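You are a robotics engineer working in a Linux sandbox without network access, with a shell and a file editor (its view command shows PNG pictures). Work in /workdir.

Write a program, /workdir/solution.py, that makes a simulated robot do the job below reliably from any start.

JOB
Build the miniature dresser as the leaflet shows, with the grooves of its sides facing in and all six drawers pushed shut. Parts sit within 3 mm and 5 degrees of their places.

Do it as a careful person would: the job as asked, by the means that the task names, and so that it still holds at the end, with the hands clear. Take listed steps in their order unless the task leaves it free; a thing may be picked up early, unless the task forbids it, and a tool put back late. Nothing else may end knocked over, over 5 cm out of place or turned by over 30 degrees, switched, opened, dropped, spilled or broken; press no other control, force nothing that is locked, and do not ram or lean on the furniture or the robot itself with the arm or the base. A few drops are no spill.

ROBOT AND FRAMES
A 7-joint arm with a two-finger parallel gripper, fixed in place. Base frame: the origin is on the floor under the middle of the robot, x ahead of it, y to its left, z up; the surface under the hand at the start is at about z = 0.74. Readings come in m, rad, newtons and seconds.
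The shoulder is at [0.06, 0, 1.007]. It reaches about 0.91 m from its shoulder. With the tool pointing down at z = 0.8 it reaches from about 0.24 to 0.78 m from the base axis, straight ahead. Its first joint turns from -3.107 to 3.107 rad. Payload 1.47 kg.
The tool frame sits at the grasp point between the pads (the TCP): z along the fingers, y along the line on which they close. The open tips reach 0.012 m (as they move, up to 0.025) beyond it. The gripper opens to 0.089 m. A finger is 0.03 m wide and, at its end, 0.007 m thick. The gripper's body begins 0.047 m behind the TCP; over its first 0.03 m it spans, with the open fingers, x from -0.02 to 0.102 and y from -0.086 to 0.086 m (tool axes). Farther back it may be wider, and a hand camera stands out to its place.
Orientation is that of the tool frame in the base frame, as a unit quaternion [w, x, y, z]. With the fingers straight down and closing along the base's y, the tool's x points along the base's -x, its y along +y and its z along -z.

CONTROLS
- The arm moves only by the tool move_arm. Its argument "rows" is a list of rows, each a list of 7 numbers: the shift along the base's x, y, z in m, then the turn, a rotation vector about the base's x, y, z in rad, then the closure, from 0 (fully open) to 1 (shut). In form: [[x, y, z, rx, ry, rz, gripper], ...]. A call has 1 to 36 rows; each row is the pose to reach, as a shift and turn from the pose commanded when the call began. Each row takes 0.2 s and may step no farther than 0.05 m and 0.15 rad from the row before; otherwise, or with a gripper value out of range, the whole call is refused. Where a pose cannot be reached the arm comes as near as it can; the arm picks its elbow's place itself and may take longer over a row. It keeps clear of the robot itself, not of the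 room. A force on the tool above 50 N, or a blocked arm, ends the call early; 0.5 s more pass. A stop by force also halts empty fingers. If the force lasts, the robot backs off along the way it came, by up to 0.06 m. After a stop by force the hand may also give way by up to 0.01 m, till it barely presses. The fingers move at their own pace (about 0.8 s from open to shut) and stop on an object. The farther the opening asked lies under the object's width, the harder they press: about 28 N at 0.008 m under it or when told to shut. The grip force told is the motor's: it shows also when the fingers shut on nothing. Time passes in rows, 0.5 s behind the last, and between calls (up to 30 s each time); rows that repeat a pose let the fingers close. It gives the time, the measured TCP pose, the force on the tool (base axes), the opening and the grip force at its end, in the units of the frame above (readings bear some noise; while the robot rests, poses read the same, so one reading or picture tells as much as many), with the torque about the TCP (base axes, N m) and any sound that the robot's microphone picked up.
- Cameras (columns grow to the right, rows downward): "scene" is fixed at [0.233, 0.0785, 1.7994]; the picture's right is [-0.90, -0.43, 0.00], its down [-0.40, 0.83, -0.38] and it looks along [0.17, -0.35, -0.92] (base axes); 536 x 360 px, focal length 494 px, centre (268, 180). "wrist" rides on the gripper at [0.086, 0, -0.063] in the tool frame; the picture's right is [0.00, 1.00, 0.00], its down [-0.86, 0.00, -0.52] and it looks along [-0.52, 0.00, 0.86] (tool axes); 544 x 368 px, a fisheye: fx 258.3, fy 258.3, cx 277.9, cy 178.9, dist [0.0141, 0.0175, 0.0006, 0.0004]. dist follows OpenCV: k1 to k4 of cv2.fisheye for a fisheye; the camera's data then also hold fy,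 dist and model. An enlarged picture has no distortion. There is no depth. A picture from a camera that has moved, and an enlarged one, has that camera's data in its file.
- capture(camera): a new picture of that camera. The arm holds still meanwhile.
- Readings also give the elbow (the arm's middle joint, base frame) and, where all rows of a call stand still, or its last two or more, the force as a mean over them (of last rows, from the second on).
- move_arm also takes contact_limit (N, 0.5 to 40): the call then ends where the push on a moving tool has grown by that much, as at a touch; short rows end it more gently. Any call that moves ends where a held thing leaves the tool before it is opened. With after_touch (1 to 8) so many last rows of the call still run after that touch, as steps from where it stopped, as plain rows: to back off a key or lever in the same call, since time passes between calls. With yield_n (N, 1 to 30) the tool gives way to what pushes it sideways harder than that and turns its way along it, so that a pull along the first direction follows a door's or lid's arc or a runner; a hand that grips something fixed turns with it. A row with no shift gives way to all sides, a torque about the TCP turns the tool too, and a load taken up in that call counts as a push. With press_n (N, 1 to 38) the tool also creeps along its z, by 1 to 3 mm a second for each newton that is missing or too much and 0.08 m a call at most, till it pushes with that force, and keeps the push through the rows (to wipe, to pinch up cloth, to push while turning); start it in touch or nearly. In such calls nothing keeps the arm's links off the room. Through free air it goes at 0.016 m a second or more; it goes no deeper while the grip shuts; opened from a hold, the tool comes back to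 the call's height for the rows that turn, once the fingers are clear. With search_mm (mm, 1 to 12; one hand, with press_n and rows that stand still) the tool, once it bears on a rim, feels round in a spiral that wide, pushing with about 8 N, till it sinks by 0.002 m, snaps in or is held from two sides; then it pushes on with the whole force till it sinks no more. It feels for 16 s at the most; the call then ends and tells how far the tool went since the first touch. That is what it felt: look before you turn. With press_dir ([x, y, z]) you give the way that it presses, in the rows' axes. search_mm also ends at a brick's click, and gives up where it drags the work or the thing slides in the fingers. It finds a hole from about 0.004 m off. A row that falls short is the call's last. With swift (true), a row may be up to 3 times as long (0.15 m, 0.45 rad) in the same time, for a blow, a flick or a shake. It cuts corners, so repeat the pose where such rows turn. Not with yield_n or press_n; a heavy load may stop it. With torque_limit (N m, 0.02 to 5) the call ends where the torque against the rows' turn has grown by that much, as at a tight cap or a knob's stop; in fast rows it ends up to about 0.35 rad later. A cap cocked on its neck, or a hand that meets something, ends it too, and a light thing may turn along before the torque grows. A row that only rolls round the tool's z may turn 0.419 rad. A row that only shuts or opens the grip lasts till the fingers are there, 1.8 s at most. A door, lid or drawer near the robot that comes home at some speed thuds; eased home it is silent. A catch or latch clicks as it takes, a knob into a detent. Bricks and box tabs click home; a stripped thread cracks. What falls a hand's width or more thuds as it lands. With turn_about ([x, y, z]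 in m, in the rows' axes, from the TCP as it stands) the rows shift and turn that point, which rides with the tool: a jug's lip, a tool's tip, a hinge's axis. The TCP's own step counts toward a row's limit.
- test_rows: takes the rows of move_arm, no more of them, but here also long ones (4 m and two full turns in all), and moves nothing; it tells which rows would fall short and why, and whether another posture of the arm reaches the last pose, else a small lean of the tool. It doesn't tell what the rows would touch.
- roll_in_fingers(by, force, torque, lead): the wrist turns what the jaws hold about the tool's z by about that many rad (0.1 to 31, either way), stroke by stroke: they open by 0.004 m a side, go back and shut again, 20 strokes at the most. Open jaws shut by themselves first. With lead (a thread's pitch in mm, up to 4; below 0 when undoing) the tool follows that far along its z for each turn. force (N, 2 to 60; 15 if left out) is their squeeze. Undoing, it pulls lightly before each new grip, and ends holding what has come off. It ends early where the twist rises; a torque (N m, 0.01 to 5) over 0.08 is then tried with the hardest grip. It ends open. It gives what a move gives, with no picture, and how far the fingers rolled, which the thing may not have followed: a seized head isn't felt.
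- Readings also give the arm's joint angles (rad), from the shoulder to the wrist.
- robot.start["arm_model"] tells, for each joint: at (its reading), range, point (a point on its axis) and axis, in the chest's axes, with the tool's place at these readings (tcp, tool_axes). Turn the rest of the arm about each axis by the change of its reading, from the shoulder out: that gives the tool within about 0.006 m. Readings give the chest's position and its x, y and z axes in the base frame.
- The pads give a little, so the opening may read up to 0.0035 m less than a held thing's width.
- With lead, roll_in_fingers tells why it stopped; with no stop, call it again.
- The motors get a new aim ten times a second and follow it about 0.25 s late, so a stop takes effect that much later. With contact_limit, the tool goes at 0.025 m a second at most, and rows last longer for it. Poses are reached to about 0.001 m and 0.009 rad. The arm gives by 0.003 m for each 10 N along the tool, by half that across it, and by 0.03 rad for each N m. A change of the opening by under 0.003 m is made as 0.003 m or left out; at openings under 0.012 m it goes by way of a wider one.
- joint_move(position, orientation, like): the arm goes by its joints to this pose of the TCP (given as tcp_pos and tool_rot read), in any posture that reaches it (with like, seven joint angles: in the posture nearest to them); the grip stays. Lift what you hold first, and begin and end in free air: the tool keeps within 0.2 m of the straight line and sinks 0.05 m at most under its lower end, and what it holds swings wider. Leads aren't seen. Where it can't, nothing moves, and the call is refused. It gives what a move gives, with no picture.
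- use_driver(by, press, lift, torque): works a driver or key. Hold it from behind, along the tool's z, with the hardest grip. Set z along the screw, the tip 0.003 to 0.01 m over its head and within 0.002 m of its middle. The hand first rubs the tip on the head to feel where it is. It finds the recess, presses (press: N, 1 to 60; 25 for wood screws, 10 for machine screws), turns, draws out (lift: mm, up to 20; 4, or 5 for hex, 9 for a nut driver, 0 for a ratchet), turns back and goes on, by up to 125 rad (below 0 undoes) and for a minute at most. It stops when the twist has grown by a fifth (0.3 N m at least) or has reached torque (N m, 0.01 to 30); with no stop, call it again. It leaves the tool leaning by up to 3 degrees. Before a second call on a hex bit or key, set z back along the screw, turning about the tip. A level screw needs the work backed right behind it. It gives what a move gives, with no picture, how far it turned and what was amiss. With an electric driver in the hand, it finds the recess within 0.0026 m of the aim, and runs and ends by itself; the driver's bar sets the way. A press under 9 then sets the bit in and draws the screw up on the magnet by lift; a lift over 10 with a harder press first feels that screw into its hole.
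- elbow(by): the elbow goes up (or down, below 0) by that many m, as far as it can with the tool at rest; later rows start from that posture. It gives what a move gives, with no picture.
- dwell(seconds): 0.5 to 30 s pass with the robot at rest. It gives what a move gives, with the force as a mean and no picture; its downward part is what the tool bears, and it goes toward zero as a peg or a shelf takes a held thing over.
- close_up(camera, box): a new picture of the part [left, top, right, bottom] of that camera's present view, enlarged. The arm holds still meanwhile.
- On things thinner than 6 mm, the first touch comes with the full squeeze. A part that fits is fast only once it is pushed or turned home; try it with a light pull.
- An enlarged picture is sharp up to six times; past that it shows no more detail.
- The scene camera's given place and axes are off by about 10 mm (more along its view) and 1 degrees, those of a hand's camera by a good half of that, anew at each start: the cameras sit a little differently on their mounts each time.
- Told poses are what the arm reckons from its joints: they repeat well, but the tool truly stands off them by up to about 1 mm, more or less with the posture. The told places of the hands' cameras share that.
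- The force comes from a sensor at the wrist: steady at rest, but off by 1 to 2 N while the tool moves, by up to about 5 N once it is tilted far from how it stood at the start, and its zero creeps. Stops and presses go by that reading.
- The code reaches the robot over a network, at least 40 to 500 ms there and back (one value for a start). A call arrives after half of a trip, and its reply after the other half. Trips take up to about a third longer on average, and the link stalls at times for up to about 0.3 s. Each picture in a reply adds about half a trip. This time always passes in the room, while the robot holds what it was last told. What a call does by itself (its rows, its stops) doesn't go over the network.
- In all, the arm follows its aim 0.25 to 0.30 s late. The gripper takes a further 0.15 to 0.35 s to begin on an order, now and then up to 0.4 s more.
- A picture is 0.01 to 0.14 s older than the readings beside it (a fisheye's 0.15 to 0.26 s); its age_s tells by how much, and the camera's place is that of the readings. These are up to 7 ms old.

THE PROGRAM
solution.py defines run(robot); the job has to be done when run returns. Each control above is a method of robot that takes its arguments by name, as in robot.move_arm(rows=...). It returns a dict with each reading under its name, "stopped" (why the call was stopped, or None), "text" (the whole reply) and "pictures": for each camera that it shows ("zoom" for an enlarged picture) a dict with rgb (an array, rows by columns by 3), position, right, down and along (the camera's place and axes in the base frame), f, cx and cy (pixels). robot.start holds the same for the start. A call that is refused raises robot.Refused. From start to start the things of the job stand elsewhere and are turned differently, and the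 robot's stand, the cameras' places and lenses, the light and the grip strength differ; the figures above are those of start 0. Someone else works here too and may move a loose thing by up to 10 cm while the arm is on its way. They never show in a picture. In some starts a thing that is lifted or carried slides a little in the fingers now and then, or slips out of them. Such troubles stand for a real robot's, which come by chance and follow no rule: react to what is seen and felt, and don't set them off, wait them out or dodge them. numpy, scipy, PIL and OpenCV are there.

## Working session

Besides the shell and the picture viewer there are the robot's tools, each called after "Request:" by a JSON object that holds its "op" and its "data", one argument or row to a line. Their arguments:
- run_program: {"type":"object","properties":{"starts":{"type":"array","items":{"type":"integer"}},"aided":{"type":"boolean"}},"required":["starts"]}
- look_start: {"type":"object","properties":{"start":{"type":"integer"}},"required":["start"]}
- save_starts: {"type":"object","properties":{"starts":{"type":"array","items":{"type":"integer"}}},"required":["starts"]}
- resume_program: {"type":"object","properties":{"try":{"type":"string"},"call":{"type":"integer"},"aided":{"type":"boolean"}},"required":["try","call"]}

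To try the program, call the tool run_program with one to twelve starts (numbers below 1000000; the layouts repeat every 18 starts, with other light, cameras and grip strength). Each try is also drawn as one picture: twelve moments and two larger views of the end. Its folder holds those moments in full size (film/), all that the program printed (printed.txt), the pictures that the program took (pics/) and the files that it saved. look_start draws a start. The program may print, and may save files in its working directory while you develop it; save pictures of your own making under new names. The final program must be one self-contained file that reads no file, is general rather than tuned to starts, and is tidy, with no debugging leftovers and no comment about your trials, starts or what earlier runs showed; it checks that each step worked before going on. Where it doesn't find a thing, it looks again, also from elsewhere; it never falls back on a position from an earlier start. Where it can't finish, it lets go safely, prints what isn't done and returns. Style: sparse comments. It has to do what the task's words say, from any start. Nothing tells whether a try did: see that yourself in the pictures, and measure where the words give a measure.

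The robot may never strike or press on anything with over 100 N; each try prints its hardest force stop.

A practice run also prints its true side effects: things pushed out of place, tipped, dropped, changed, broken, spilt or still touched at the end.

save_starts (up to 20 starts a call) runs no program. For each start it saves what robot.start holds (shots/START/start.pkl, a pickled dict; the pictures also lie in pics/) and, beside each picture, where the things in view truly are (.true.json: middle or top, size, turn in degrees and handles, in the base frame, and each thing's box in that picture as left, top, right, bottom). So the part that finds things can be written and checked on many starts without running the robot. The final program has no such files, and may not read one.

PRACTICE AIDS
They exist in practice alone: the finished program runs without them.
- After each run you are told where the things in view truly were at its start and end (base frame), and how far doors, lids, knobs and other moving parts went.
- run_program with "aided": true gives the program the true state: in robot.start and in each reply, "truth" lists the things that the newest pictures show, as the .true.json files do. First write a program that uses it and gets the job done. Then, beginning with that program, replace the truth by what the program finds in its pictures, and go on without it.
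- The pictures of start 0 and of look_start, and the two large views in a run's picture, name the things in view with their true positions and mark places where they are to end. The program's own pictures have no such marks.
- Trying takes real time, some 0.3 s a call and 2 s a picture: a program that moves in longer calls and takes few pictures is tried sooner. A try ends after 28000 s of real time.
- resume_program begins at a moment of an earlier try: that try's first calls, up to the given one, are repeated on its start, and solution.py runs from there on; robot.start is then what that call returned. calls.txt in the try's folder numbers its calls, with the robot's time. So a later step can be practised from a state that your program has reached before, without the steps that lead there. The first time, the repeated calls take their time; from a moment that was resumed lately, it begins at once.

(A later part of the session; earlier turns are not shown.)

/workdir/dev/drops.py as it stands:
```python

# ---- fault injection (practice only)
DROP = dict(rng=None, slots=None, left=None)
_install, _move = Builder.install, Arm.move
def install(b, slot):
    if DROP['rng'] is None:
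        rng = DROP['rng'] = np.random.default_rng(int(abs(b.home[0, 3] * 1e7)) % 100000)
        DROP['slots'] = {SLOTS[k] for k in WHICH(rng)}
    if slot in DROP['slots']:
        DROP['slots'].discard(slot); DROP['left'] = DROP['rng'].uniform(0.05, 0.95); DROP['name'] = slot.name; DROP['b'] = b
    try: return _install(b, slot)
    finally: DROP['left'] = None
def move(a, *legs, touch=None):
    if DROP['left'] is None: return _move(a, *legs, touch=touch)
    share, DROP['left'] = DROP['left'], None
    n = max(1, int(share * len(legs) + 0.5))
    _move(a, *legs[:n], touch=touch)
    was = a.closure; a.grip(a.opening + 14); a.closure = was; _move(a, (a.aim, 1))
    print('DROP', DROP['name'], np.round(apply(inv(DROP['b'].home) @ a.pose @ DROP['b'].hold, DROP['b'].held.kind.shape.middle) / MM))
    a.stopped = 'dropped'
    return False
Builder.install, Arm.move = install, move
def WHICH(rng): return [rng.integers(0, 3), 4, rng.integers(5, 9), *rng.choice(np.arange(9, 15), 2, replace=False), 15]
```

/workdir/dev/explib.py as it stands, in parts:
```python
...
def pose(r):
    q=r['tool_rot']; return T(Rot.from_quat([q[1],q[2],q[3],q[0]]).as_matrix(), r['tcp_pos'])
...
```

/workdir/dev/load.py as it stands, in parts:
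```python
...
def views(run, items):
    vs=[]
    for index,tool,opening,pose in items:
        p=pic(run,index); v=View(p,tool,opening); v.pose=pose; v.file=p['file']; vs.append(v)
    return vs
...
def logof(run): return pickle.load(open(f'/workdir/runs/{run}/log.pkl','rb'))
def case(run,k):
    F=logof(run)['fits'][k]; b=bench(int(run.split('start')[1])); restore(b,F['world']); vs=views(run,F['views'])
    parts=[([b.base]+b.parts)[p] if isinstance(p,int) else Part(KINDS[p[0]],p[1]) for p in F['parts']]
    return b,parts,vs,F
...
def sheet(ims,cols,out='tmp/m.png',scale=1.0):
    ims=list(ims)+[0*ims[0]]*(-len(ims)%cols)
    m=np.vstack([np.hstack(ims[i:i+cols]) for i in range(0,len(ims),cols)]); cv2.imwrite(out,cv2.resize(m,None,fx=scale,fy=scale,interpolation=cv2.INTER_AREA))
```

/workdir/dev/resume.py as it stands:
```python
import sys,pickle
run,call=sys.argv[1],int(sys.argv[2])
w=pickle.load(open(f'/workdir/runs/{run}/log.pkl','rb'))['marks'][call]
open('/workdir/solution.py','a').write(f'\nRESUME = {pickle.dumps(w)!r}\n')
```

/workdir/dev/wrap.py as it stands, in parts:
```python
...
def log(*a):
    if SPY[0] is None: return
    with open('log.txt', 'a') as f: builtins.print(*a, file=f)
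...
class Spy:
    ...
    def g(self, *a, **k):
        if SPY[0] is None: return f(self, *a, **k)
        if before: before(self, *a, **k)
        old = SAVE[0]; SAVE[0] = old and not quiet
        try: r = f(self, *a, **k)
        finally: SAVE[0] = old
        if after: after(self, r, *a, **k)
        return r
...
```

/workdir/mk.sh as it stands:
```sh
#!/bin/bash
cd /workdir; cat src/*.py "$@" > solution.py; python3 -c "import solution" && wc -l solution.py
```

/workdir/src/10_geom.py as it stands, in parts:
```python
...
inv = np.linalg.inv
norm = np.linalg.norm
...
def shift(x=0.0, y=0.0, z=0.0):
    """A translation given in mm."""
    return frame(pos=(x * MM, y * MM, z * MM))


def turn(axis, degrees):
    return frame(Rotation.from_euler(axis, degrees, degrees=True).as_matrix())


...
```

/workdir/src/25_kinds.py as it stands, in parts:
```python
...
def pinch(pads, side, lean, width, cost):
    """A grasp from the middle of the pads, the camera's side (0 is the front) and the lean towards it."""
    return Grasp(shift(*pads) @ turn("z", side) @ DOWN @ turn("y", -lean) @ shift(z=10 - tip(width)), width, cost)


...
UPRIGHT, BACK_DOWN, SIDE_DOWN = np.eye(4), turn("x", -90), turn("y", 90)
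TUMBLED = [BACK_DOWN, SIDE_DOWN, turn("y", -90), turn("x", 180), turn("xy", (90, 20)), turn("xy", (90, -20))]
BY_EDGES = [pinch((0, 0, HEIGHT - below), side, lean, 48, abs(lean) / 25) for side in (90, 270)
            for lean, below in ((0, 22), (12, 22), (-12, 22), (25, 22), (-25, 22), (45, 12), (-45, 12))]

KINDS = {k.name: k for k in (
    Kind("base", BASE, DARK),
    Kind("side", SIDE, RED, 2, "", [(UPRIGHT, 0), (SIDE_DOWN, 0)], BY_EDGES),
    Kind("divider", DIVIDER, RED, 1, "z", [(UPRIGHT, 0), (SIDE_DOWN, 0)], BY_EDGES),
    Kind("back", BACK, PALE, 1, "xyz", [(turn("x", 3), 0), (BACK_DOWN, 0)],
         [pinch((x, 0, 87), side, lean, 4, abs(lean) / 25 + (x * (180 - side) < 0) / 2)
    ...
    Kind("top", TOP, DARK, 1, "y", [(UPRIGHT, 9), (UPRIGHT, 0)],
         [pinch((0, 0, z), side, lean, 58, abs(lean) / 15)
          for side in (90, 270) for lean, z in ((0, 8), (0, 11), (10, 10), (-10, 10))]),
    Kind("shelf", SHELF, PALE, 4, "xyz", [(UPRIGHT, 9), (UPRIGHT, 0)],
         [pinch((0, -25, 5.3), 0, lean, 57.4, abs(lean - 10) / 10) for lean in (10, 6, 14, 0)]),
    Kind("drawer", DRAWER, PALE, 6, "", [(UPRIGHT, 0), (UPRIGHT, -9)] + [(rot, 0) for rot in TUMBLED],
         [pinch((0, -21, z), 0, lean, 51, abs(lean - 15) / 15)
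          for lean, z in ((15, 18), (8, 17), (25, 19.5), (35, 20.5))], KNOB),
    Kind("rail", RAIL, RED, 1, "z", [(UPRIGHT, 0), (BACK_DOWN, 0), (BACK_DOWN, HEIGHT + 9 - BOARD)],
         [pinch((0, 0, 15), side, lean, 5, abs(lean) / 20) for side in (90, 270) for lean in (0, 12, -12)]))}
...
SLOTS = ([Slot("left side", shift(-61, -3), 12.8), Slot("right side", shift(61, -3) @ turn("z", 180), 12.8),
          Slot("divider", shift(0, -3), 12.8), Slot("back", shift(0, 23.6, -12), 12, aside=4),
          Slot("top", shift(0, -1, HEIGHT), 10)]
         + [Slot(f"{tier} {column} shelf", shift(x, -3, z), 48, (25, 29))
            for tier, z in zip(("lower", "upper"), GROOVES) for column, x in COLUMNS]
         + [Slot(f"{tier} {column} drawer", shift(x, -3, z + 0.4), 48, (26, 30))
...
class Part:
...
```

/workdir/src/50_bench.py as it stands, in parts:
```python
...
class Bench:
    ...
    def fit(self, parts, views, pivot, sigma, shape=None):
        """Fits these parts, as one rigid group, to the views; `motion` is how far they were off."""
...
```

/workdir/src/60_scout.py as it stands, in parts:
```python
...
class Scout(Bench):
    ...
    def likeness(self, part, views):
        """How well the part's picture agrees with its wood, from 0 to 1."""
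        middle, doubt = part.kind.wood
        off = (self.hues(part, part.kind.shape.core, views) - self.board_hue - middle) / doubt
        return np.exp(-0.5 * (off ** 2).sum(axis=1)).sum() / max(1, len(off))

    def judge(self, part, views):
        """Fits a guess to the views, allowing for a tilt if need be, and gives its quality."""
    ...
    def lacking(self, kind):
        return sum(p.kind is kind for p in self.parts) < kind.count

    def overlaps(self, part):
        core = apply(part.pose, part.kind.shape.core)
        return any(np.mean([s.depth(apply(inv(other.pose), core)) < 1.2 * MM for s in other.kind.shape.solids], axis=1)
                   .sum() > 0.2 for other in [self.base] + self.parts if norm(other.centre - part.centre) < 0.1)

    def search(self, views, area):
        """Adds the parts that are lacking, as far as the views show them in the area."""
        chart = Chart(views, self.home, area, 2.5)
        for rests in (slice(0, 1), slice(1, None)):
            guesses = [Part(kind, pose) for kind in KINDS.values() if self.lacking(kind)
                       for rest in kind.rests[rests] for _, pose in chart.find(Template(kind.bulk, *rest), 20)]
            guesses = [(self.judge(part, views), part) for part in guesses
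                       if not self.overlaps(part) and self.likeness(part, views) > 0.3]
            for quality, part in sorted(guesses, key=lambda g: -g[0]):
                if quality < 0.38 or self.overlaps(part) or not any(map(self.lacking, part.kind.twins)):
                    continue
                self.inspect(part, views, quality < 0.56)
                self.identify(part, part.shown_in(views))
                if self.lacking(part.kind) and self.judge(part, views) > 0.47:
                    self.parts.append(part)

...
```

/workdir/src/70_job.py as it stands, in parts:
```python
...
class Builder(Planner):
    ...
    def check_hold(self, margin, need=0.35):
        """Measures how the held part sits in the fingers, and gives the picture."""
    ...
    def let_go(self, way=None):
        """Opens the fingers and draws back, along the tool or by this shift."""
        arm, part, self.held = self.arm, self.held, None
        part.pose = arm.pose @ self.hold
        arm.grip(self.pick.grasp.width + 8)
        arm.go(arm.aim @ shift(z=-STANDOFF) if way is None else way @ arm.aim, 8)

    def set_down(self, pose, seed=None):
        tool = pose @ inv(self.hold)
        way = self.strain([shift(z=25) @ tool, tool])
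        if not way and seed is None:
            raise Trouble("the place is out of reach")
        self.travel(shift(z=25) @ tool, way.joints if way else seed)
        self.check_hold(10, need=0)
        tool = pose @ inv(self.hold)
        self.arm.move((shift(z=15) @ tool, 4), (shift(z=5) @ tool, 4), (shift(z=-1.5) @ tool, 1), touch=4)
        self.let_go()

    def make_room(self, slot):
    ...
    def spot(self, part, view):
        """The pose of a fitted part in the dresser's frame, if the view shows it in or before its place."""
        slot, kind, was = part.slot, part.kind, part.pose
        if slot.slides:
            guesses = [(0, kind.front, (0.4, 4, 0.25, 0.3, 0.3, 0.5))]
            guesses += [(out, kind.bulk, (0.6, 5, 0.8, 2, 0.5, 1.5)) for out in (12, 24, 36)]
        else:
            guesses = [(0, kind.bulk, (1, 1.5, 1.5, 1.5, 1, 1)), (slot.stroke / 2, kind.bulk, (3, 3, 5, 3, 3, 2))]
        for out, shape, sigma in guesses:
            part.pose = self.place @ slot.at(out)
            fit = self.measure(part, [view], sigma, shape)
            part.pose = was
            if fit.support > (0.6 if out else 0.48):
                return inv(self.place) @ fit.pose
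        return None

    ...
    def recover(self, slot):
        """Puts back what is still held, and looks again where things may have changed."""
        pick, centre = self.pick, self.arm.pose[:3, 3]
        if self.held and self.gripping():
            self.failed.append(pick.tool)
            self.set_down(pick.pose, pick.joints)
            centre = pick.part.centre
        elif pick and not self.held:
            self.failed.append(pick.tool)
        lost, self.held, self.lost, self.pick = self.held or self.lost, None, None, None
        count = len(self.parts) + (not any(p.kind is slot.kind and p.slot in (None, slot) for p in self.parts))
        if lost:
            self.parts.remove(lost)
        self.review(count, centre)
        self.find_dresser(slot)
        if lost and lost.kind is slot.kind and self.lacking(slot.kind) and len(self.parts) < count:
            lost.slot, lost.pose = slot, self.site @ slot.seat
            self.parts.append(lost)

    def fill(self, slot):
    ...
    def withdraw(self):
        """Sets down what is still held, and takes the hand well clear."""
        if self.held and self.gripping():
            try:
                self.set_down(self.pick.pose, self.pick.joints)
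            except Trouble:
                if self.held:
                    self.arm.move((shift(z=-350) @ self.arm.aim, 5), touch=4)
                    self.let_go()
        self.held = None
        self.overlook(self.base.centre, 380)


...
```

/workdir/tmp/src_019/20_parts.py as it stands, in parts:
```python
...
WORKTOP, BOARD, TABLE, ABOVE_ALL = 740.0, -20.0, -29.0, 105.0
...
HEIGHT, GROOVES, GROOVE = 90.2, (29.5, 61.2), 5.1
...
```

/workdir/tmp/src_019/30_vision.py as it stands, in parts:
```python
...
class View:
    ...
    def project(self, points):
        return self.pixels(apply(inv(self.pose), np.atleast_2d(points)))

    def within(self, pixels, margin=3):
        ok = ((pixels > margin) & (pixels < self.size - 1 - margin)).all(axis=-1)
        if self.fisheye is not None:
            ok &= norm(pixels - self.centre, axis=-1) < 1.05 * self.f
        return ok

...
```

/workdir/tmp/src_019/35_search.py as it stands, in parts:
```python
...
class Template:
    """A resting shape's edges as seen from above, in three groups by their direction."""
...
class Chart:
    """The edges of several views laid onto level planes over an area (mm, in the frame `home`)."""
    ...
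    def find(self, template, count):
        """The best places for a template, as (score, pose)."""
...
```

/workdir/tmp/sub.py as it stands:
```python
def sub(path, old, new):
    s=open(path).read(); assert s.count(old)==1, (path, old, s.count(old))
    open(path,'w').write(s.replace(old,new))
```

```bash
cd /workdir && cp -r src tmp/src_023 && cat tmp/sub.py && cat > tmp/e.py <<'EOF'
from tmp.sub import sub
sub('src/25_kinds.py', '''TUMBLED = [BACK_DOWN, SIDE_DOWN, turn("y", -90), turn("x", 180), turn("xy", (90, 20)), turn("xy", (90, -20))]
''', '''TUMBLED = [BACK_DOWN, SIDE_DOWN, turn("y", -90), turn("x", 180), turn("xy", (90, 20)), turn("xy", (90, -20))]
PROPPED = [turn(axis, angle) for axis in "xy" for angle in (27, -27)]
ON_TOP = HEIGHT + 9 - BOARD
''')
sub('src/25_kinds.py', '''[(rot, 0) for rot in TUMBLED],''', '''[(rot, 0) for rot in TUMBLED + PROPPED],''')
sub('src/25_kinds.py', '''[(UPRIGHT, 0), (BACK_DOWN, 0), (BACK_DOWN, HEIGHT + 9 - BOARD)],''', '''[(UPRIGHT, 0), (BACK_DOWN, 0), (UPRIGHT, ON_TOP), (BACK_DOWN, ON_TOP)],''')
sub('src/25_kinds.py', '''         [pinch((0, 0, z), side, lean, 58, abs(lean) / 15)
          for side in (90, 270) for lean, z in ((0, 8), (0, 11), (10, 10), (-10, 10))]),''',
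'''         [pinch((x, 0, z), side, lean, 58, abs(lean) / 15 + abs(x) / 10)
          for x in (0, -48, 48) for side in (90, 270) for lean, z in ((0, 8), (0, 11), (10, 10), (-10, 10))]),''')
sub('src/60_scout.py', '''        chart = Chart(views, self.home, area, 2.5)
        for rests in (slice(0, 1), slice(1, None)):
            guesses = [Part(kind, pose) for kind in KINDS.values() if self.lacking(kind)
                       for rest in kind.rests[rests] for _, pose in chart.find(Template(kind.bulk, *rest), 20)]
            guesses = [(self.judge(part, views), part) for part in guesses
                       if not self.overlaps(part) and self.likeness(part, views) > 0.3]
            for quality, part in sorted(guesses, key=lambda g: -g[0]):
                if quality < 0.38 or self.overlaps(part) or not any(map(self.lacking, part.kind.twins)):
                    continue
''', '''        chart, guesses = Chart(views, self.home, area, 2.5), []
        # A doubtful guess at a part's usual rest has to wait, and compete with those at its other rests.
        for rests, least in ((slice(0, 1), 0.56), (slice(1, None), 0.38)):
            fresh = [Part(kind, pose) for kind in KINDS.values() if self.lacking(kind)
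                     for rest in kind.rests[rests] for _, pose in chart.find(Template(kind.bulk, *rest), 20)]
            guesses += [(self.judge(part, views), part) for part in fresh
                        if not self.overlaps(part) and self.likeness(part, views) > 0.3]
            for quality, part in sorted(guesses, key=lambda g: -g[0]):
                if quality < least or self.overlaps(part) or not any(map(self.lacking, part.kind.twins)):
                    continue
''')
sub('src/70_job.py', '''    def set_down(self, pose, seed=None):''', '''    def set_down(self, pose, seed=None, doubt=0):''')
sub('src/70_job.py', '''(shift(z=-1.5) @ tool, 1), touch=4)
        self.let_go()
''', '''(shift(z=-1.5 - doubt) @ tool, 1), touch=4)
        self.let_go()

    def put_back(self):
        """Returns the held part to where it lay. One that isn't seen in the fingers may hang lower than it did."""
        doubt = 0
        try:
            self.check_hold(10)
        except Trouble:
            doubt = 30
            self.hold = inv(self.arm.pose) @ shift(z=-doubt) @ self.arm.pose @ self.hold
        self.set_down(self.pick.pose, self.pick.joints, doubt)
''')
sub('src/70_job.py', '''            self.set_down(pick.pose, pick.joints)
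            centre''', '''            self.put_back()
            centre''')
sub('src/70_job.py', '''                self.set_down(self.pick.pose, self.pick.joints)
            except Trouble:''', '''                self.put_back()
            except Trouble:''')
sub('src/70_job.py', '''            if fit.support > (0.6 if out else 0.48):''', '''            if fit.support > (0.6 if out else 0.48) and (slot.slides or fit.balance > 0.33):''')
EOF
python3 -m tmp.e && ./mk.sh dev/wrap.py && python3 dev/resume.py 023_start72 319 && python3 -c "import solution"
```

```text
def sub(path, old, new):
    s=open(path).read(); assert s.count(old)==1, (path, old, s.count(old))
    open(path,'w').write(s.replace(old,new))
1929 solution.py
```

Request:
{"op": "resume_program", "data": {
  "try": "023_start72",
  "call": 319,
  "aided": true
}}

```text
start 72: the program ran to its end; ended at 1000 s after 238 calls; force stops 0; side effects: none; picture: runs/024_start72/film.png
truly, at the start (base frame, m): dresser side middle [0.506, -0.152, 0.805], turned -135.0 degrees; dresser divider middle [0.552, -0.106, 0.805], turned -135.0 degrees; dresser side middle [0.597, -0.06, 0.805], turned 45.0 degrees; dresser back middle [0.652, -0.129, 0.8], turned -135.0 degrees; dresser top middle [0.45, -0.062, 0.762], turned -135.0 degrees; gallery rail middle [0.576, 0.039, 0.763], turned -135.0 degrees; drawer shelf middle [0.23, -0.279, 0.76], turned -135.0 degrees; drawer shelf middle [0.173, -0.336, 0.76], turned -135.0 degrees; drawer shelf middle [0.117, -0.392, 0.76], turned -135.0 degrees; drawer shelf middle [0.06, -0.449, 0.76], turned -135.0 degrees; miniature drawer middle [0.336, -0.493, 0.762], turned -139.0 degrees; miniature drawer middle [0.061, -0.344,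 0.76], turned 50.0 degrees; miniature drawer middle [0.2, -0.603, 0.762], turned 15.0 degrees; miniature drawer middle [0.545, -0.204, 0.762], turned 136.0 degrees; miniature drawer middle [0.23, -0.419, 0.762], turned -150.0 degrees; miniature drawer middle [0.094, -0.533, 0.762], turned -85.0 degrees
truly, at the end (base frame, m): dresser side middle [0.476, -0.25, 0.813], turned -135.0 degrees; dresser divider middle [0.522, -0.082, 0.762], turned 135.0 degrees; dresser side middle [0.389, -0.336, 0.813], turned 45.0 degrees; dresser back middle [0.452, -0.312, 0.814], turned -135.0 degrees; dresser top middle [0.451, -0.06, 0.764], turned -135.0 degrees; gallery rail middle [0.576, 0.039, 0.763], turned -135.0 degrees; drawer shelf middle [0.23, -0.279, 0.76], turned -135.0 degrees; drawer shelf middle [0.173, -0.336, 0.76], turned -135.0 degrees; drawer shelf middle [0.117, -0.392, 0.76], turned -135.0 degrees; drawer shelf middle [0.06, -0.449, 0.76], turned -135.0 degrees; miniature drawer middle [0.336, -0.493, 0.762], turned -139.0 degrees; miniature drawer middle [0.2, -0.603, 0.762], turned 15.0 degrees; miniature drawer middle [0.545, -0.204, 0.762], turned 136.0 degrees; miniature drawer middle [0.23, -0.419, 0.762], turned -150.0 degrees; miniature drawer middle [0.094, -0.533, 0.762], turned -85.0 degrees; dresser plinth middle [0.435, -0.295, 0.759], turned -135.0 degrees
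@8 top: the top isn't where it was
@30 top: the fingers didn't get hold of the top
@51 top: the fingers didn't get hold of the top
@70 top: the fingers didn't get hold of the top
@89 top: the fingers didn't get hold of the top
@109 top: the fingers didn't get hold of the top
@144 back out top 4
@154 back out top 4
@164 back out top 4
@174 back out top 4
@187 back out top 4
@203 back out top 4
@216 back out top 4
@226 back out top 4
@227 back out top 18
@228 top: it doesn't go in
@228 Stopped: the top couldn't be fitted.
@228 drift [30.67 -1.77] 0.6
@238 Not done: top, lower left shelf, lower right shelf, upper left shelf, upper right shelf, bottom left drawer, bottom right drawer, middle left drawer, middle right drawer, upper left drawer, upper right drawer, rail.
@238 t 1000.0
```

```bash
cd /workdir && for r in 019_start73 019_start83 019_start86; do grep -m1 "== top mark" runs/$r/log.txt; grep -m1 "== left side mark" runs/$r/log.txt; done; cat > dev/x_top.py <<'EOF'

def main(b):
    K = KINDS['top']
    K.grasps = [g for g in K.grasps if abs(g.pose[0, 3]) > 0.03]
    b.fill(SLOTS[4])
EOF
./mk.sh dev/wrap.py dev/x_top.py && python3 dev/resume.py 019_start73 $(grep -m1 "== top mark" runs/019_start73/log.txt | awk '{print $4}')
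```

```text
== top mark 205 t=430
== left side mark 103 t=245
== top mark 255 t=448
== left side mark 153 t=295
== top mark 216 t=384
== left side mark 116 t=223
1934 solution.py
```

Request:
{"op": "resume_program", "data": {
  "try": "019_start73",
  "call": 205,
  "aided": true
}}

```text
start 73: the program ran to its end; ended at 477 s after 28 calls; force stops 0; side effects: none; picture: runs/025_start73/film.png
truly, at the start (base frame, m): dresser side middle [0.223, 0.576, 0.805], turned -45.0 degrees; dresser divider middle [0.177, 0.622, 0.805], turned -45.0 degrees; dresser side middle [0.131, 0.668, 0.805], turned 135.0 degrees; dresser back middle [0.2, 0.723, 0.8], turned -45.0 degrees; dresser top middle [0.132, 0.521, 0.762], turned -45.0 degrees; gallery rail middle [0.032, 0.647, 0.763], turned -45.0 degrees; drawer shelf middle [0.35, 0.301, 0.76], turned -45.0 degrees; drawer shelf middle [0.407, 0.244, 0.76], turned -45.0 degrees; drawer shelf middle [0.463, 0.187, 0.76], turned -45.0 degrees; drawer shelf middle [0.52, 0.131, 0.76], turned -45.0 degrees; miniature drawer middle [0.625, 0.165, 0.761], turned 104.0 degrees; miniature drawer middle [0.582, 0.371, 0.762], turned -66.0 degrees; miniature drawer middle [0.676, 0.249, 0.762], turned -180.0 degrees; miniature drawer middle [0.438, 0.342, 0.762], turned 2.0 degrees; miniature drawer middle [0.276, 0.335, 0.762], turned 110.0 degrees; miniature drawer middle [0.542, 0.226, 0.762], turned -137.0 degrees
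truly, at the end (base frame, m): dresser side middle [0.321, 0.549, 0.813], turned -45.0 degrees; dresser divider middle [0.364, 0.506, 0.813], turned -45.0 degrees; dresser side middle [0.407, 0.463, 0.813], turned 135.0 degrees; dresser back middle [0.383, 0.526, 0.807], turned 135.0 degrees; dresser top middle [0.365, 0.508, 0.863], turned -45.0 degrees; gallery rail middle [0.032, 0.647, 0.763], turned -45.0 degrees; drawer shelf middle [0.35, 0.301, 0.76], turned -45.0 degrees; drawer shelf middle [0.407, 0.244, 0.76], turned -45.0 degrees; drawer shelf middle [0.463, 0.187, 0.76], turned -45.0 degrees; drawer shelf middle [0.52, 0.131, 0.76], turned -45.0 degrees; miniature drawer middle [0.625, 0.165, 0.761], turned 105.0 degrees; miniature drawer middle [0.582, 0.371, 0.762], turned -66.0 degrees; miniature drawer middle [0.676, 0.249, 0.762], turned -180.0 degrees; miniature drawer middle [0.438, 0.342, 0.762], turned 2.0 degrees; miniature drawer middle [0.276, 0.335, 0.762], turned 110.0 degrees; miniature drawer middle [0.542, 0.226, 0.762], turned -137.0 degrees
@27 drift [-0.64  0.15] -0.1
@28 Not done: lower left shelf, lower right shelf, upper left shelf, upper right shelf, bottom left drawer, bottom right drawer, middle left drawer, middle right drawer, upper left drawer, upper right drawer, rail.
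@28 t 477.1
```

```bash
cd /workdir && ./mk.sh dev/wrap.py dev/drops.py
```

```text
1952 solution.py
```

Request:
{"op": "run_program", "data": {
  "starts": [73,80,72],
  "aided": true
}}

```text
start 73: the program ran to its end; ended at 2272 s after 1079 calls; force stops 0; side effects: none; picture: runs/026_start73/film.png
truly, at the start (base frame, m): dresser side middle [0.223, 0.576, 0.805], turned -45.0 degrees; dresser divider middle [0.177, 0.622, 0.805], turned -45.0 degrees; dresser side middle [0.131, 0.668, 0.805], turned 135.0 degrees; dresser back middle [0.2, 0.723, 0.8], turned -45.0 degrees; dresser top middle [0.132, 0.521, 0.762], turned -45.0 degrees; gallery rail middle [0.032, 0.647, 0.763], turned -45.0 degrees; drawer shelf middle [0.35, 0.301, 0.76], turned -45.0 degrees; drawer shelf middle [0.407, 0.244, 0.76], turned -45.0 degrees; drawer shelf middle [0.463, 0.187, 0.76], turned -45.0 degrees; drawer shelf middle [0.52, 0.131, 0.76], turned -45.0 degrees; miniature drawer middle [0.625, 0.165, 0.761], turned 104.0 degrees; miniature drawer middle [0.582, 0.371, 0.762], turned -66.0 degrees; miniature drawer middle [0.676, 0.249, 0.762], turned -180.0 degrees; miniature drawer middle [0.438, 0.342, 0.762], turned 2.0 degrees; miniature drawer middle [0.276, 0.335, 0.762], turned 110.0 degrees; miniature drawer middle [0.542, 0.226, 0.762], turned -137.0 degrees
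truly, at the end (base frame, m): dresser side middle [0.322, 0.549, 0.813], turned -45.0 degrees; dresser divider middle [0.366, 0.506, 0.813], turned -45.0 degrees; dresser side middle [0.409, 0.463, 0.813], turned 135.0 degrees; dresser top middle [0.367, 0.508, 0.863], turned -45.0 degrees; gallery rail middle [0.032, 0.647, 0.763], turned -45.0 degrees; drawer shelf middle [0.389, 0.486, 0.83], turned -45.0 degrees; miniature drawer middle [0.457, 0.345, 0.774], turned 40.0 degrees; miniature drawer middle [0.34, 0.525, 0.782], turned -45.0 degrees; miniature drawer middle [0.342, 0.526, 0.813], turned -45.0 degrees; miniature drawer middle [0.386, 0.482, 0.813], turned -45.0 degrees; miniature drawer middle [0.342, 0.527, 0.845], turned 135.0 degrees; dresser plinth middle [0.368, 0.508, 0.759], turned -45.0 degrees; dresser board middle [0.322, 0.463, 0.75], turned -45.0 degrees; dresser leaflet middle [0.5, 0.692, 0.873], turned -43.0 degrees
@160 DROP left side [-61.  -3.  72.]
@160 left side: the arm didn't get there (dropped)
@227 back out right side 4
@294 back out back 4
@327 DROP top [-150. -126.  143.]
@327 top: the arm was stopped on its way (dropped)
@379 DROP lower left shelf [ 288. -150.  143.]
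@379 lower left shelf: the arm was stopped on its way (dropped)
@540 make room upper right shelf
@560 make room upper right shelf
@576 make room upper right shelf
@592 make room upper right shelf
@607 make room upper right shelf
@622 make room upper right shelf
@638 make room upper right shelf
@654 make room upper right shelf
@654 upper right shelf: no shelf can be brought to its place
@670 make room upper right shelf
@795 middle left drawer: the fingers didn't get hold of the drawer
@858 DROP middle right drawer [-106. -130.  175.]
@858 middle right drawer: the arm was stopped on its way (dropped)
@920 DROP upper left drawer [ 11. -21. 147.]
@920 upper left drawer: the arm was stopped on its way (dropped)
@933 make room upper left drawer
@952 make room upper left drawer
@1005 make room upper right drawer
@1005 upper right drawer: no drawer can be brought to its place
@1018 make room upper right drawer
@1018 upper right drawer: no drawer can be brought to its place
@1030 make room upper right drawer
@1030 upper right drawer: no drawer can be brought to its place
@1042 make room upper right drawer
@1042 upper right drawer: no drawer can be brought to its place
@1054 make room upper right drawer
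@1054 upper right drawer: no drawer can be brought to its place
@1066 make room upper right drawer
@1066 upper right drawer: no drawer can be brought to its place
@1078 make room upper right drawer
@1078 upper right drawer: no drawer can be brought to its place
@1078 Stopped: the upper right drawer couldn't be fitted.
@1078 drift [0.76 1.35] 0.1
@1079 Not done: upper right drawer, rail.
@1079 t 2272.2

start 80: the program ran to its end; ended at 1328 s after 696 calls; force stops 0; side effects: none; picture: runs/026_start80/film.png
truly, at the start (base frame, m): dresser side middle [0.293, 0.576, 0.805], turned -45.0 degrees; dresser divider middle [0.247, 0.622, 0.805], turned -45.0 degrees; dresser side middle [0.202, 0.668, 0.805], turned 135.0 degrees; dresser back middle [0.27, 0.723, 0.8], turned -45.0 degrees; dresser top middle [0.203, 0.521, 0.762], turned -45.0 degrees; gallery rail middle [0.103, 0.647, 0.763], turned -45.0 degrees; drawer shelf middle [0.421, 0.301, 0.76], turned -45.0 degrees; drawer shelf middle [0.477, 0.244, 0.76], turned -45.0 degrees; drawer shelf middle [0.534, 0.187, 0.76], turned -45.0 degrees; drawer shelf middle [0.59, 0.131, 0.76], turned -45.0 degrees; miniature drawer middle [0.391, 0.646, 0.762], turned 139.0 degrees; miniature drawer middle [0.663, 0.374, 0.762], turned -39.0 degrees; miniature drawer middle [0.776, 0.251, 0.762], turned 43.0 degrees; miniature drawer middle [0.476, 0.374, 0.762], turned 154.0 degrees; miniature drawer middle [0.599, 0.291, 0.762], turned 51.0 degrees; miniature drawer middle [0.662, 0.221, 0.762], turned -9.0 degrees
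truly, at the end (base frame, m): dresser side middle [0.392, 0.548, 0.813], turned -45.0 degrees; dresser divider middle [0.202, 0.579, 0.788], turned -46.0 degrees; dresser side middle [0.479, 0.462, 0.813], turned 135.0 degrees; dresser back middle [0.27, 0.722, 0.8], turned -45.0 degrees; dresser top middle [0.203, 0.521, 0.762], turned -45.0 degrees; gallery rail middle [0.103, 0.647, 0.763], turned -45.0 degrees; drawer shelf middle [0.421, 0.301, 0.76], turned -45.0 degrees; drawer shelf middle [0.477, 0.244, 0.76], turned -45.0 degrees; drawer shelf middle [0.534, 0.187, 0.76], turned -45.0 degrees; drawer shelf middle [0.59, 0.131, 0.76], turned -45.0 degrees; miniature drawer middle [0.391, 0.646, 0.762], turned 139.0 degrees; miniature drawer middle [0.663, 0.374, 0.762], turned -39.0 degrees; miniature drawer middle [0.776, 0.251, 0.762], turned 43.0 degrees; miniature drawer middle [0.476, 0.374, 0.762], turned 154.0 degrees; miniature drawer middle [0.599, 0.291, 0.762], turned 51.0 degrees; miniature drawer middle [0.662, 0.221, 0.762], turned -9.0 degrees
@145 DROP divider [-215.  -51.  193.]
@145 divider: the arm was stopped on its way (dropped)
@240 divider: it isn't seen in its place
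@332 divider: it isn't seen in its place
@424 divider: it isn't seen in its place
@513 divider: it isn't seen in its place
@603 divider: it isn't seen in its place
@695 divider: it isn't seen in its place
@695 Stopped: the divider couldn't be fitted.
@695 drift [0.61 0.31] 0.0
@696 Not done: divider, back, top, lower left shelf, lower right shelf, upper left shelf, upper right shelf, bottom left drawer, bottom right drawer, middle left drawer, middle right drawer, upper left drawer, upper right drawer, rail.
@696 t 1327.8

start 72: the program ran to its end; ended at 1274 s after 689 calls; force stops 0; side effects: none; picture: runs/026_start72/film.png
truly, at the start (base frame, m): dresser side middle [0.506, -0.152, 0.805], turned -135.0 degrees; dresser divider middle [0.552, -0.106, 0.805], turned -135.0 degrees; dresser side middle [0.597, -0.06, 0.805], turned 45.0 degrees; dresser back middle [0.652, -0.129, 0.8], turned -135.0 degrees; dresser top middle [0.45, -0.062, 0.762], turned -135.0 degrees; gallery rail middle [0.576, 0.039, 0.763], turned -135.0 degrees; drawer shelf middle [0.23, -0.279, 0.76], turned -135.0 degrees; drawer shelf middle [0.173, -0.336, 0.76], turned -135.0 degrees; drawer shelf middle [0.117, -0.392, 0.76], turned -135.0 degrees; drawer shelf middle [0.06, -0.449, 0.76], turned -135.0 degrees; miniature drawer middle [0.336, -0.493, 0.762], turned -139.0 degrees; miniature drawer middle [0.061, -0.344, 0.76], turned 50.0 degrees; miniature drawer middle [0.2, -0.603, 0.762], turned 15.0 degrees; miniature drawer middle [0.545, -0.204, 0.762], turned 136.0 degrees; miniature drawer middle [0.23, -0.419, 0.762], turned -150.0 degrees; miniature drawer middle [0.094, -0.533, 0.762], turned -85.0 degrees
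truly, at the end (base frame, m): dresser side middle [0.548, -0.275, 0.773], turned -134.0 degrees; dresser divider middle [0.552, -0.106, 0.805], turned -135.0 degrees; dresser side middle [0.597, -0.06, 0.805], turned 45.0 degrees; dresser back middle [0.652, -0.129, 0.8], turned -135.0 degrees; dresser top middle [0.45, -0.062, 0.762], turned -135.0 degrees; gallery rail middle [0.576, 0.039, 0.763], turned -135.0 degrees; drawer shelf middle [0.23, -0.279, 0.76], turned -135.0 degrees; drawer shelf middle [0.173, -0.336, 0.76], turned -135.0 degrees; drawer shelf middle [0.117, -0.392, 0.76], turned -135.0 degrees; drawer shelf middle [0.06, -0.449, 0.76], turned -135.0 degrees; miniature drawer middle [0.336, -0.493, 0.762], turned -139.0 degrees; miniature drawer middle [0.061, -0.344, 0.76], turned 50.0 degrees; miniature drawer middle [0.2, -0.603, 0.762], turned 15.0 degrees; miniature drawer middle [0.545, -0.204, 0.762], turned 136.0 degrees; miniature drawer middle [0.23, -0.419, 0.762], turned -150.0 degrees; miniature drawer middle [0.094, -0.533, 0.762], turned -85.0 degrees
@121 DROP left side [-92. -17. 123.]
@121 left side: the arm was stopped on its way (dropped)
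@222 left side: it isn't seen in its place
@321 left side: it isn't seen in its place
@411 left side: it isn't seen in its place
@503 left side: it isn't seen in its place
@593 left side: it isn't seen in its place
@687 left side: it isn't seen in its place
@687 Stopped: the left side couldn't be fitted.
@687 drift [0.51 0.83] -0.1
@688 Not done: left side, right side, divider, back, top, lower left shelf, lower right shelf, upper left shelf, upper right shelf, bottom left drawer, bottom right drawer, middle left drawer, middle right drawer, upper left drawer, upper right drawer, rail.
@688 t 1274.0
```

```bash
cd /workdir && awk '/DROP upper left drawer/{f=1} f{print} /no drawer can be/{exit}' runs/026_start73/log.txt | grep -v "^ *\[\|route slack\|OFF\|planned" | sed 's/  */ /g' | cut -c1-220 | head -90
```

```text
!! DROP upper left drawer [ 11. -21. 147.]
!! upper left drawer: the arm was stopped on its way (dropped)
 judge drawer[-126. -51. -1.][135. -98. -13.] 0.68 views 3 like 0.82
 judge drawer[ 25. -82. -7.][ 0. -0. -127.] 0.55 views 3 like 0.88
 judge drawer[ 25. -82. -10.][ 1. -1. -127.] 0.50 views 3 like 0.89
 judge drawer[ 25. -82. -7.][161. 81. 0.] 0.72 views 3 like 0.89
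 identify drawer[ 25. -82. -7.][ 1. -0. -127.] same=False
 judge drawer[ 24. -83. -6.][ 0. -1. -127.] 0.51 views 3 like 0.87
 FOUND 16 rail[-335. -140. -4.][-0. -0. 0.] drawer[-126. -51. -1.][135. -98. -13.] drawer[ 24. -83. -6.][ 0. -1. -127.]
 fit 398 @933 base+: d=[-0.34 0.01 0.13][ 0. -0. 0.01] sup=0.77 bal=0.55 ev=84 n=262
 fit 399 @933 base+: d=[-0.34 1.95 0.12][-0. -0. 0.03] sup=0.78 bal=0.50 ev=79 n=244
 fit 400 @933 base+: d=[1.12 1.15 0.04][-0. 0. -1.09] sup=0.36 bal=0.30 ev=12 n=250
 fit 401 @933 base+: d=[0.86 1.22 0.02][ 0. -0. -1.8] sup=0.39 bal=0.33 ev=14 n=249
 fit 402 @933 base+: d=[-0.89 1.76 -0. ][-0. -0. -0.94] sup=0.32 bal=0.27 ev=5 n=254
 fit 403 @933 base+: d=[-1.4 3.03 0.02][-0. -0. -2.14] sup=0.39 bal=0.32 ev=11 n=250
== upper left drawer mark 933 t=1900
!! make room upper left drawer
 take drawer[-126. -51. -1.][135. -98. -13.] cost 5.19 room 9 g [26. 0. -4.] [-0.71 0. 0.71] [ 1.17 0.37 -0.01 2.59 -0.25 -0.64 0.43]
 fit 404 @939 drawer: d=[ 0.28 -0.62 -0.09][-0.02 -0.04 -0. ] sup=0.75 bal=0.58 ev=97 n=433
 identify drawer[-126. -52. -1.][135. -98. -13.] same=True
 fit 405 @944 drawer held: d=[-0.07 -0.78 0.58][-0.47 0.42 0.85] sup=0.72 bal=0.38 ev=80 n=256
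 fit 406 @944 drawer held: d=[-0.28 -0.78 0.78][-0.51 1.15 0.82] sup=0.75 bal=0.40 ev=83 n=257
 set down [189.21 -39.95 5.5 ]
 fit 407 @949 drawer held: d=[ 0.08 -0.53 -0.66][-0.06 -0.05 -0.17] sup=0.73 bal=0.44 ev=74 n=254
 fit 408 @949 drawer held: d=[ 0.21 -0.53 -0.78][-0.08 -0.45 -0.22] sup=0.74 bal=0.45 ev=75 n=252
== upper left drawer mark 952 t=1957
!! make room upper left drawer
 take drawer[ 24. -83. -6.][ 0. -1. -127.] cost 2.10 room 9 g [ 0. 24. 29.] [ 0. -0.71 -0.71] [ 0.77 0.13 -0.01 2.48 1.55 0.61 -2.33]
 fit 409 @958 drawer: d=[ 1.12 0.85 -0.77][0.44 0.44 0.07] sup=0.62 bal=0.53 ev=124 n=667
 identify drawer[ 25. -82. -7.][ -0. -0. -127.] same=True
 fit 410 @963 drawer held: d=[-0.25 -0.02 -0.03][-0.24 0.5 0.19] sup=0.58 bal=0.35 ev=100 n=681
 fit 411 @963 drawer held: d=[-0.44 0. 0.17][-0.3 1.51 0.1 ] sup=0.60 bal=0.44 ev=105 n=683
 set down [ -18.55 -172.05 -20. ]
 fit 412 @968 drawer held: d=[-0.02 -0.59 -0.1 ][ 0.07 0.19 -0.17] sup=0.61 bal=0.39 ev=103 n=680
 fit 413 @968 drawer held: d=[-0.09 -0.59 -0.02][ 0.05 0.63 -0.2 ] sup=0.61 bal=0.43 ev=104 n=678
== upper left drawer mark 971 t=2006
 take drawer[ -19. -172. -7.][ -0. -0. 120.] cost 0.87 room 9 g [ 0. -24. 30.] [ 0. 0.26 -0.97] [0.97 0.17 0.01 2.24 0.33 0.85 1.02]
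 fit 414 @976 drawer: d=[-0.6 -0.11 -0.01][-0.79 0.97 -0.06] sup=0.63 bal=0.62 ev=113 n=661
 identify drawer[ -19. -172. -7.][ 0. 1. 120.] same=True
 fit 415 @981 drawer held: d=[-0.23 -0.66 -0.23][-0.07 0.64 -0.11] sup=0.59 bal=0.49 ev=76 n=443
 fit 416 @981 drawer held: d=[-0.22 -0.67 -0.26][-0.09 0.66 -0.14] sup=0.59 bal=0.49 ev=76 n=443
 fit 417 @986 drawer held: d=[-0.22 0.37 -0.06][-0.34 -0.15 0.09] sup=0.58 bal=0.54 ev=57 n=296
 fit 418 @986 drawer held: d=[-0.23 0.34 -0.06][-0.45 -0.14 0.05] sup=0.57 bal=0.53 ev=55 n=297
 fit 419 @986 base+: d=[ 0.86 -0.29 -0.06][ 0. 0.18 -0.11] sup=0.68 bal=0.64 ev=127 n=413
 gauge True 62.1 62.2
 fit 420 @989 drawer held: d=[-0.09 0.18 0.03][-0.09 -0.01 -0.05] sup=0.50 bal=0.48 ev=45 n=299
 fit 421 @989 drawer held: d=[0.07 0.22 0.09][ 0.04 -0.2 -0.13] sup=0.51 bal=0.49 ev=46 n=300
 fit 422 @989 drawer held: d=[-0.77 0.28 0.73][-0.13 -1.76 -0.07] sup=0.50 bal=0.51 ev=46 n=304
 fit 423 @989 base+: d=[-0.12 0.03 -0.01][ 0.04 0.17 -0.05] sup=0.68 bal=0.60 ev=124 n=416
 gauge True 50.6 50.8
 fit 424 @993 drawer held: d=[-0.21 -0.18 0.12][ 0.03 -0.04 -0.11] sup=0.51 bal=0.49 ev=37 n=247
 fit 425 @993 drawer held: d=[-0.33 -0.17 0.21][ 0.05 -0.17 -0.12] sup=0.51 bal=0.49 ev=36 n=247
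 fit 426 @993 drawer held: d=[ 0.53 -0.26 -0.51][ 0.57 -1.23 0.63] sup=0.50 bal=0.41 ev=33 n=253
 fit 427 @993 base+: d=[ 0.3 -0.03 -0.21][0.12 0.14 0.1 ] sup=0.66 bal=0.62 ev=115 n=396
 gauge True 40.6 40.8
 fit 428 @996 drawer held: d=[ 0.4 0.28 -0.31][-0.02 0.39 -0.19] sup=0.52 bal=0.45 ev=36 n=237
 fit 429 @996 drawer held: d=[ 0.51 0.24 -0.41][-0.09 0.78 -0.28] sup=0.54 bal=0.46 ev=38 n=236
 fit 430 @996 drawer held: d=[0.15 0.5 0.34][ 0.18 -0.74 -0.01] sup=0.48 bal=0.47 ev=31 n=234
 fit 431 @996 base+: d=[-0.05 -0.4 -0.22][ 0.08 0.13 -0.19] sup=0.65 bal=0.60 ev=92 n=342
 gauge True 26.2 26.8
 pushed in: out 26.51 stop 26
== upper left drawer mark 1003 t=2070
 fit 432 @1005 base+: d=[ 0.35 -0.06 -0.08][ 0.02 0.16 -0.28] sup=0.66 bal=0.62 ev=149 n=592
 fit 433 @1005 drawer: d=[-0.18 1.63 -0.01][ 0.04 -0. -0.14] sup=0.65 bal=0.45 ev=13 n=71
 EXAMINED upper left drawer out -1.6 True site [1.56 0.75] -0.4
== upper right drawer mark 1005 t=2072
!! make room upper right drawer
!! upper right drawer: no drawer can be brought to its place
```

```bash
cd /workdir && cat > tmp/around.py <<'EOF'
from dev.load import *
def around(run, reviews, point, out='tmp/m.png', radius=0.085, limit=8, size=270):
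    ims=[]
    for k in reviews:
      for v in views(run,logof(run)['reviews'][k]['views']):
        c=v.project(np.array(point))[0]
        if v.within(c[None],30)[0] and len(ims)<limit:
            s=v.f*radius/norm(v.pose[:3,3]-point); h=size/2
            M=np.array([[h/s,0,h-c[0]*h/s],[0,h/s,h-c[1]*h/s]])
            im=(255*(np.ascontiguousarray(v.rgb[...,::-1])/255)**0.7).astype(np.uint8)
            ims.append(cv2.warpAffine(im,M,(size,size)))
    return ims
EOF
cat > tmp/t.py <<'EOF'
from tmp.around import *
a=around('026_start80',[1,2],[0.202,0.579,0.788],limit=4)
b=around('026_start72',[1,2],[0.548,-0.275,0.773],limit=4)
n=len(logof('026_start73')['reviews'])
c=around('026_start73',[n-1,n-2],[0.457,0.345,0.774],radius=0.06,limit=4)
sheet(a+b+c,4)
EOF
python3 -m tmp.t
```

```text
(no output)
```

View /workdir/tmp/m.png

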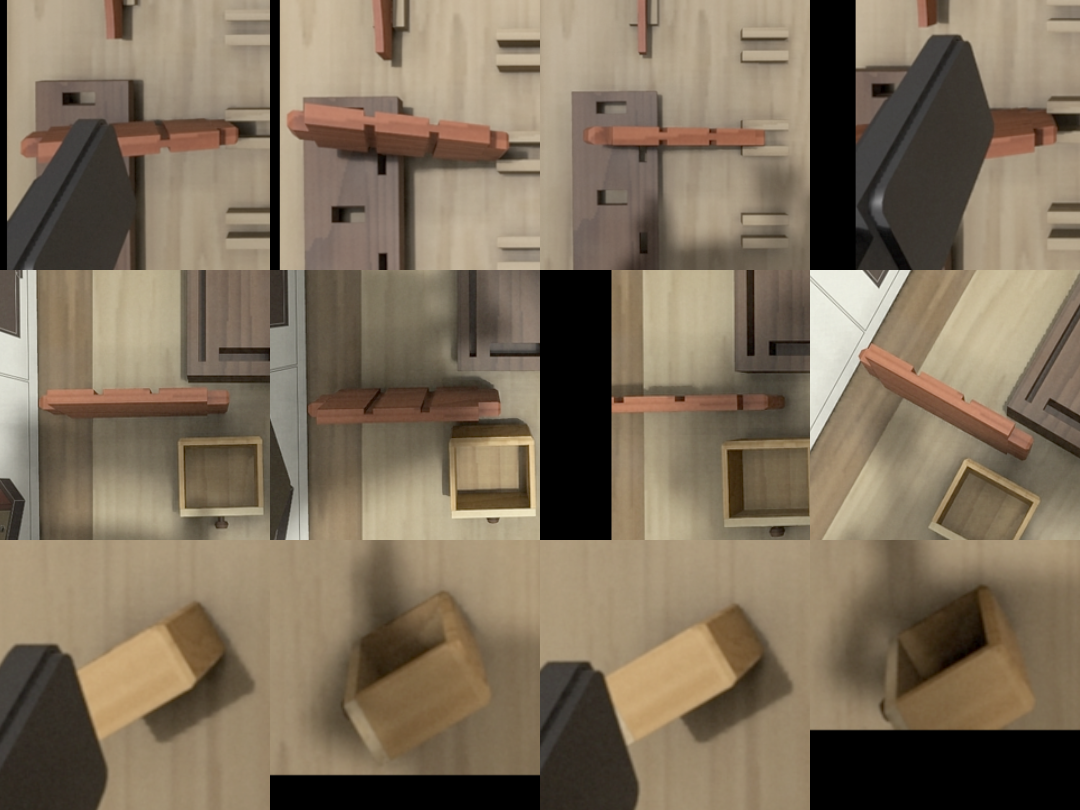

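```bash
cd /workdir && awk '/DROP lower left shelf/{f=1} f{print} /== bottom left drawer/{exit}' runs/026_start73/log.txt | grep  "take\|set down\|!!\|==\|FOUND\|EXAM" | sed 's/  */ /g' | cut -c1-330 | head -70; cat > tmp/t.py <<'EOF'
from dev.load import *
ims=[]
for k in (409,414,415):
    b,parts,vs,F=case('026_start73',k); ims.append(cv2.resize((255*(vs[0].rgb[...,::-1]/255)**0.7).astype(np.uint8),(360,360)))
import re
for l in open('runs/019_start73/log.txt'):
    m=re.search(r'fit (\d+) @\d+ drawer: ',l)
    if m and 'n=' in l and int(l.split('n=')[1])>400 and len(ims)<6:
        b,parts,vs,F=case('019_start73',int(m[1])); ims.append(cv2.resize((255*(vs[0].rgb[...,::-1]/255)**0.7).astype(np.uint8),(360,360)))
sheet(ims,3)
EOF
python3 -m tmp.t
```

```text
!! DROP lower left shelf [ 288. -150. 143.]
!! lower left shelf: the arm was stopped on its way (dropped)
 FOUND 15 drawer[165. -62. -8.][ 2. 2. 47.] drawer[252. 62. -6.][ 0. 0. -21.] rail[-334. -139. -5.][-1. -0. 0.] drawer[407. 35. -7.][ 0. 0. -135.] shelf[ 377. -156. -9.][0. 2. 0.] shelf[ 136. -156. -9.][-0. -1. 0.] shelf[ 382. -158. -19.][ -3. 1. -180.] drawer[426. -61. -8.][ 20. 5. 149.] drawer[330. -4. -7.][ 0. 0. -95.] shelf[
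 FOUND 16 drawer[166. -63. -7.][ 1. 0. 47.] drawer[252. 62. -6.][ 0. 1. -21.] rail[-335. -140. -4.][-1. -0. 0.] drawer[407. 36. -7.][ 0. 0. -135.] shelf[ 377. -156. -8.][0. 3. 0.] shelf[ 136. -157. -9.][-0. -1. -0.] shelf[ 383. -157. -19.][ 2. -1. 180.] drawer[426. -60. -8.][ 19. 5. 149.] drawer[330. -4. -7.][ 0. 0. -95.] shelf[
== lower left shelf mark 431 t=867
 take shelf[ 216. -156. -8.][ -0. -180. -1.] cost 0.49 room 7 g [ 0. -27. 16.] [ 0. 0.17 -0.98] [ 0.63 0.27 -0. 2.08 -0.02 0.97 -0.13]
== lower left shelf mark 464 t=932
 EXAMINED lower left shelf out -0.1 True site [ 1.17 -0.75] 0.2
== lower right shelf mark 466 t=933
 take shelf[ 377. -156. -8.][0. 3. 0.] cost 1.10 room 9 g [ 0. -27. 16.] [ 0. 0.17 -0.98] [ 0.32 0.42 -0. 1.84 -0.03 1.05 -0.45]
== lower right shelf mark 501 t=1003
 EXAMINED lower right shelf out 0.2 True site [0.91 0.92] -0.0
== upper left shelf mark 503 t=1004
 take shelf[ 136. -157. -9.][-0. -1. -0.] cost 1.05 room 9 g [ 0. -27. 16.] [ 0. 0.17 -0.98] [ 0.81 0.26 -0. 2.09 -0.01 0.97 0.04]
== upper left shelf mark 538 t=1073
 EXAMINED upper left shelf out 0.4 True site [1.05 0.54] -0.3
== upper right shelf mark 540 t=1074
!! make room upper right shelf
 take drawer[426. -60. -8.][ 19. 5. 149.] cost 1.07 room 9 g [ 0. 0. 32.] [ 0. 0. -1.] [ 0.16 0.67 0.03 1.45 0.21 1.18 -0.18]
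 set down [-182.05 -158.55 -20. ]
== upper right shelf mark 560 t=1123
!! make room upper right shelf
 take drawer[ 58. -189. -7.][ 1. 1. 155.] cost 0.14 room 9 g [ 0. 0. 32.] [ 0. 0. -1.] [ 1. -0.03 -0. 2.48 0.02 0.7 0.64]
 set down [ -17.05 -173.55 -20. ]
== upper right shelf mark 576 t=1155
!! make room upper right shelf
 take drawer[166. -63. -7.][ 1. 0. 47.] cost 0.38 room 9 g [ 0. 0. 32.] [ 0. 0. -1.] [0.74 0.3 0. 2.05 0.01 0.79 2.27]
 set down [176.45 -47.95 -20. ]
== upper right shelf mark 592 t=1189
!! make room upper right shelf
 take drawer[330. -4. -7.][ 0. 0. -95.] cost 0.23 room 9 g [ 0. 0. 32.] [ 0. 0. -1.] [0.47 0.56 0. 1.63 0. 0.94 1.35]
 set down [304.1 -50. -20. ]
== upper right shelf mark 607 t=1217
!! make room upper right shelf
 take drawer[304. -50. -2.][ -0. 0. -90.] cost 0.02 room 9 g [ 0. 0. 32.] [ 0. 0. -1.] [0.49 0.4 0. 1.88 0. 0.86 1.28]
 set down [304.1 -50. -20. ]
== upper right shelf mark 622 t=1244
!! make room upper right shelf
 take drawer[ -17. -173. -7.][ 0. 0. 150.] cost 0.21 room 9 g [ 0. 0. 32.] [ 0. 0. -1.] [1.16 0.08 0. 2.35 0.01 0.72 0.9 ]
 set down [ -17.05 -173.55 -20. ]
== upper right shelf mark 638 t=1277
!! make room upper right shelf
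 take drawer[407. 36. -7.][ 0. 0. -135.] cost 0.32 room 9 g [ 0. 0. 32.] [ 0. 0. -1.] [ 0.38 0.8 -0. 1.25 -0. 1.09 1.95]
 set down [393.55 37.95 -20. ]
== upper right shelf mark 654 t=1310
!! make room upper right shelf
!! upper right shelf: no shelf can be brought to its place
 FOUND 16 drawer[175. -48. -7.][ 0. 0. 60.] drawer[251. 63. -6.][ 0. 1. -21.] rail[-335. -140. -4.][-1. -0. 0.] drawer[393. 38. -7.][ -1. 1. -120.] drawer[-182. -159. -7.][ 0. 0. 150.] drawer[302. -49. -3.][ -1. -7. -90.] drawer[ -17. -174. -7.][ -0. 0. 150.] shelf[322. -74. -16.][ -75. -160. 5.]
== upper right shelf mark 670 t=1336
!! make room upper right shelf
 take drawer[302. -49. -3.][ -1. -7. -90.] cost 0.34 room 9 g [ 0. 0. 32.] [ 0. 0. -1.] [ 0.54 0.46 -0.01 1.78 -0.1 0.97 1.38]
 set down [154.1 55. -20. ]
== upper right shelf mark 686 t=1373
 take shelf[322. -74. -16.][ -75. -160. 5.] cost 3.34 room 9 g [ -0. -27. 20.] [ 0. 0.17 -0.98] [ 0.49 0.24 -0.01 2.19 -0.06 0.62 -2.5 ]
== upper right shelf mark 719 t=1436
 EXAMINED upper right shelf out 0.5 True site [0.95 1.44] -0.1
== bottom left drawer mark 721 t=1437
```

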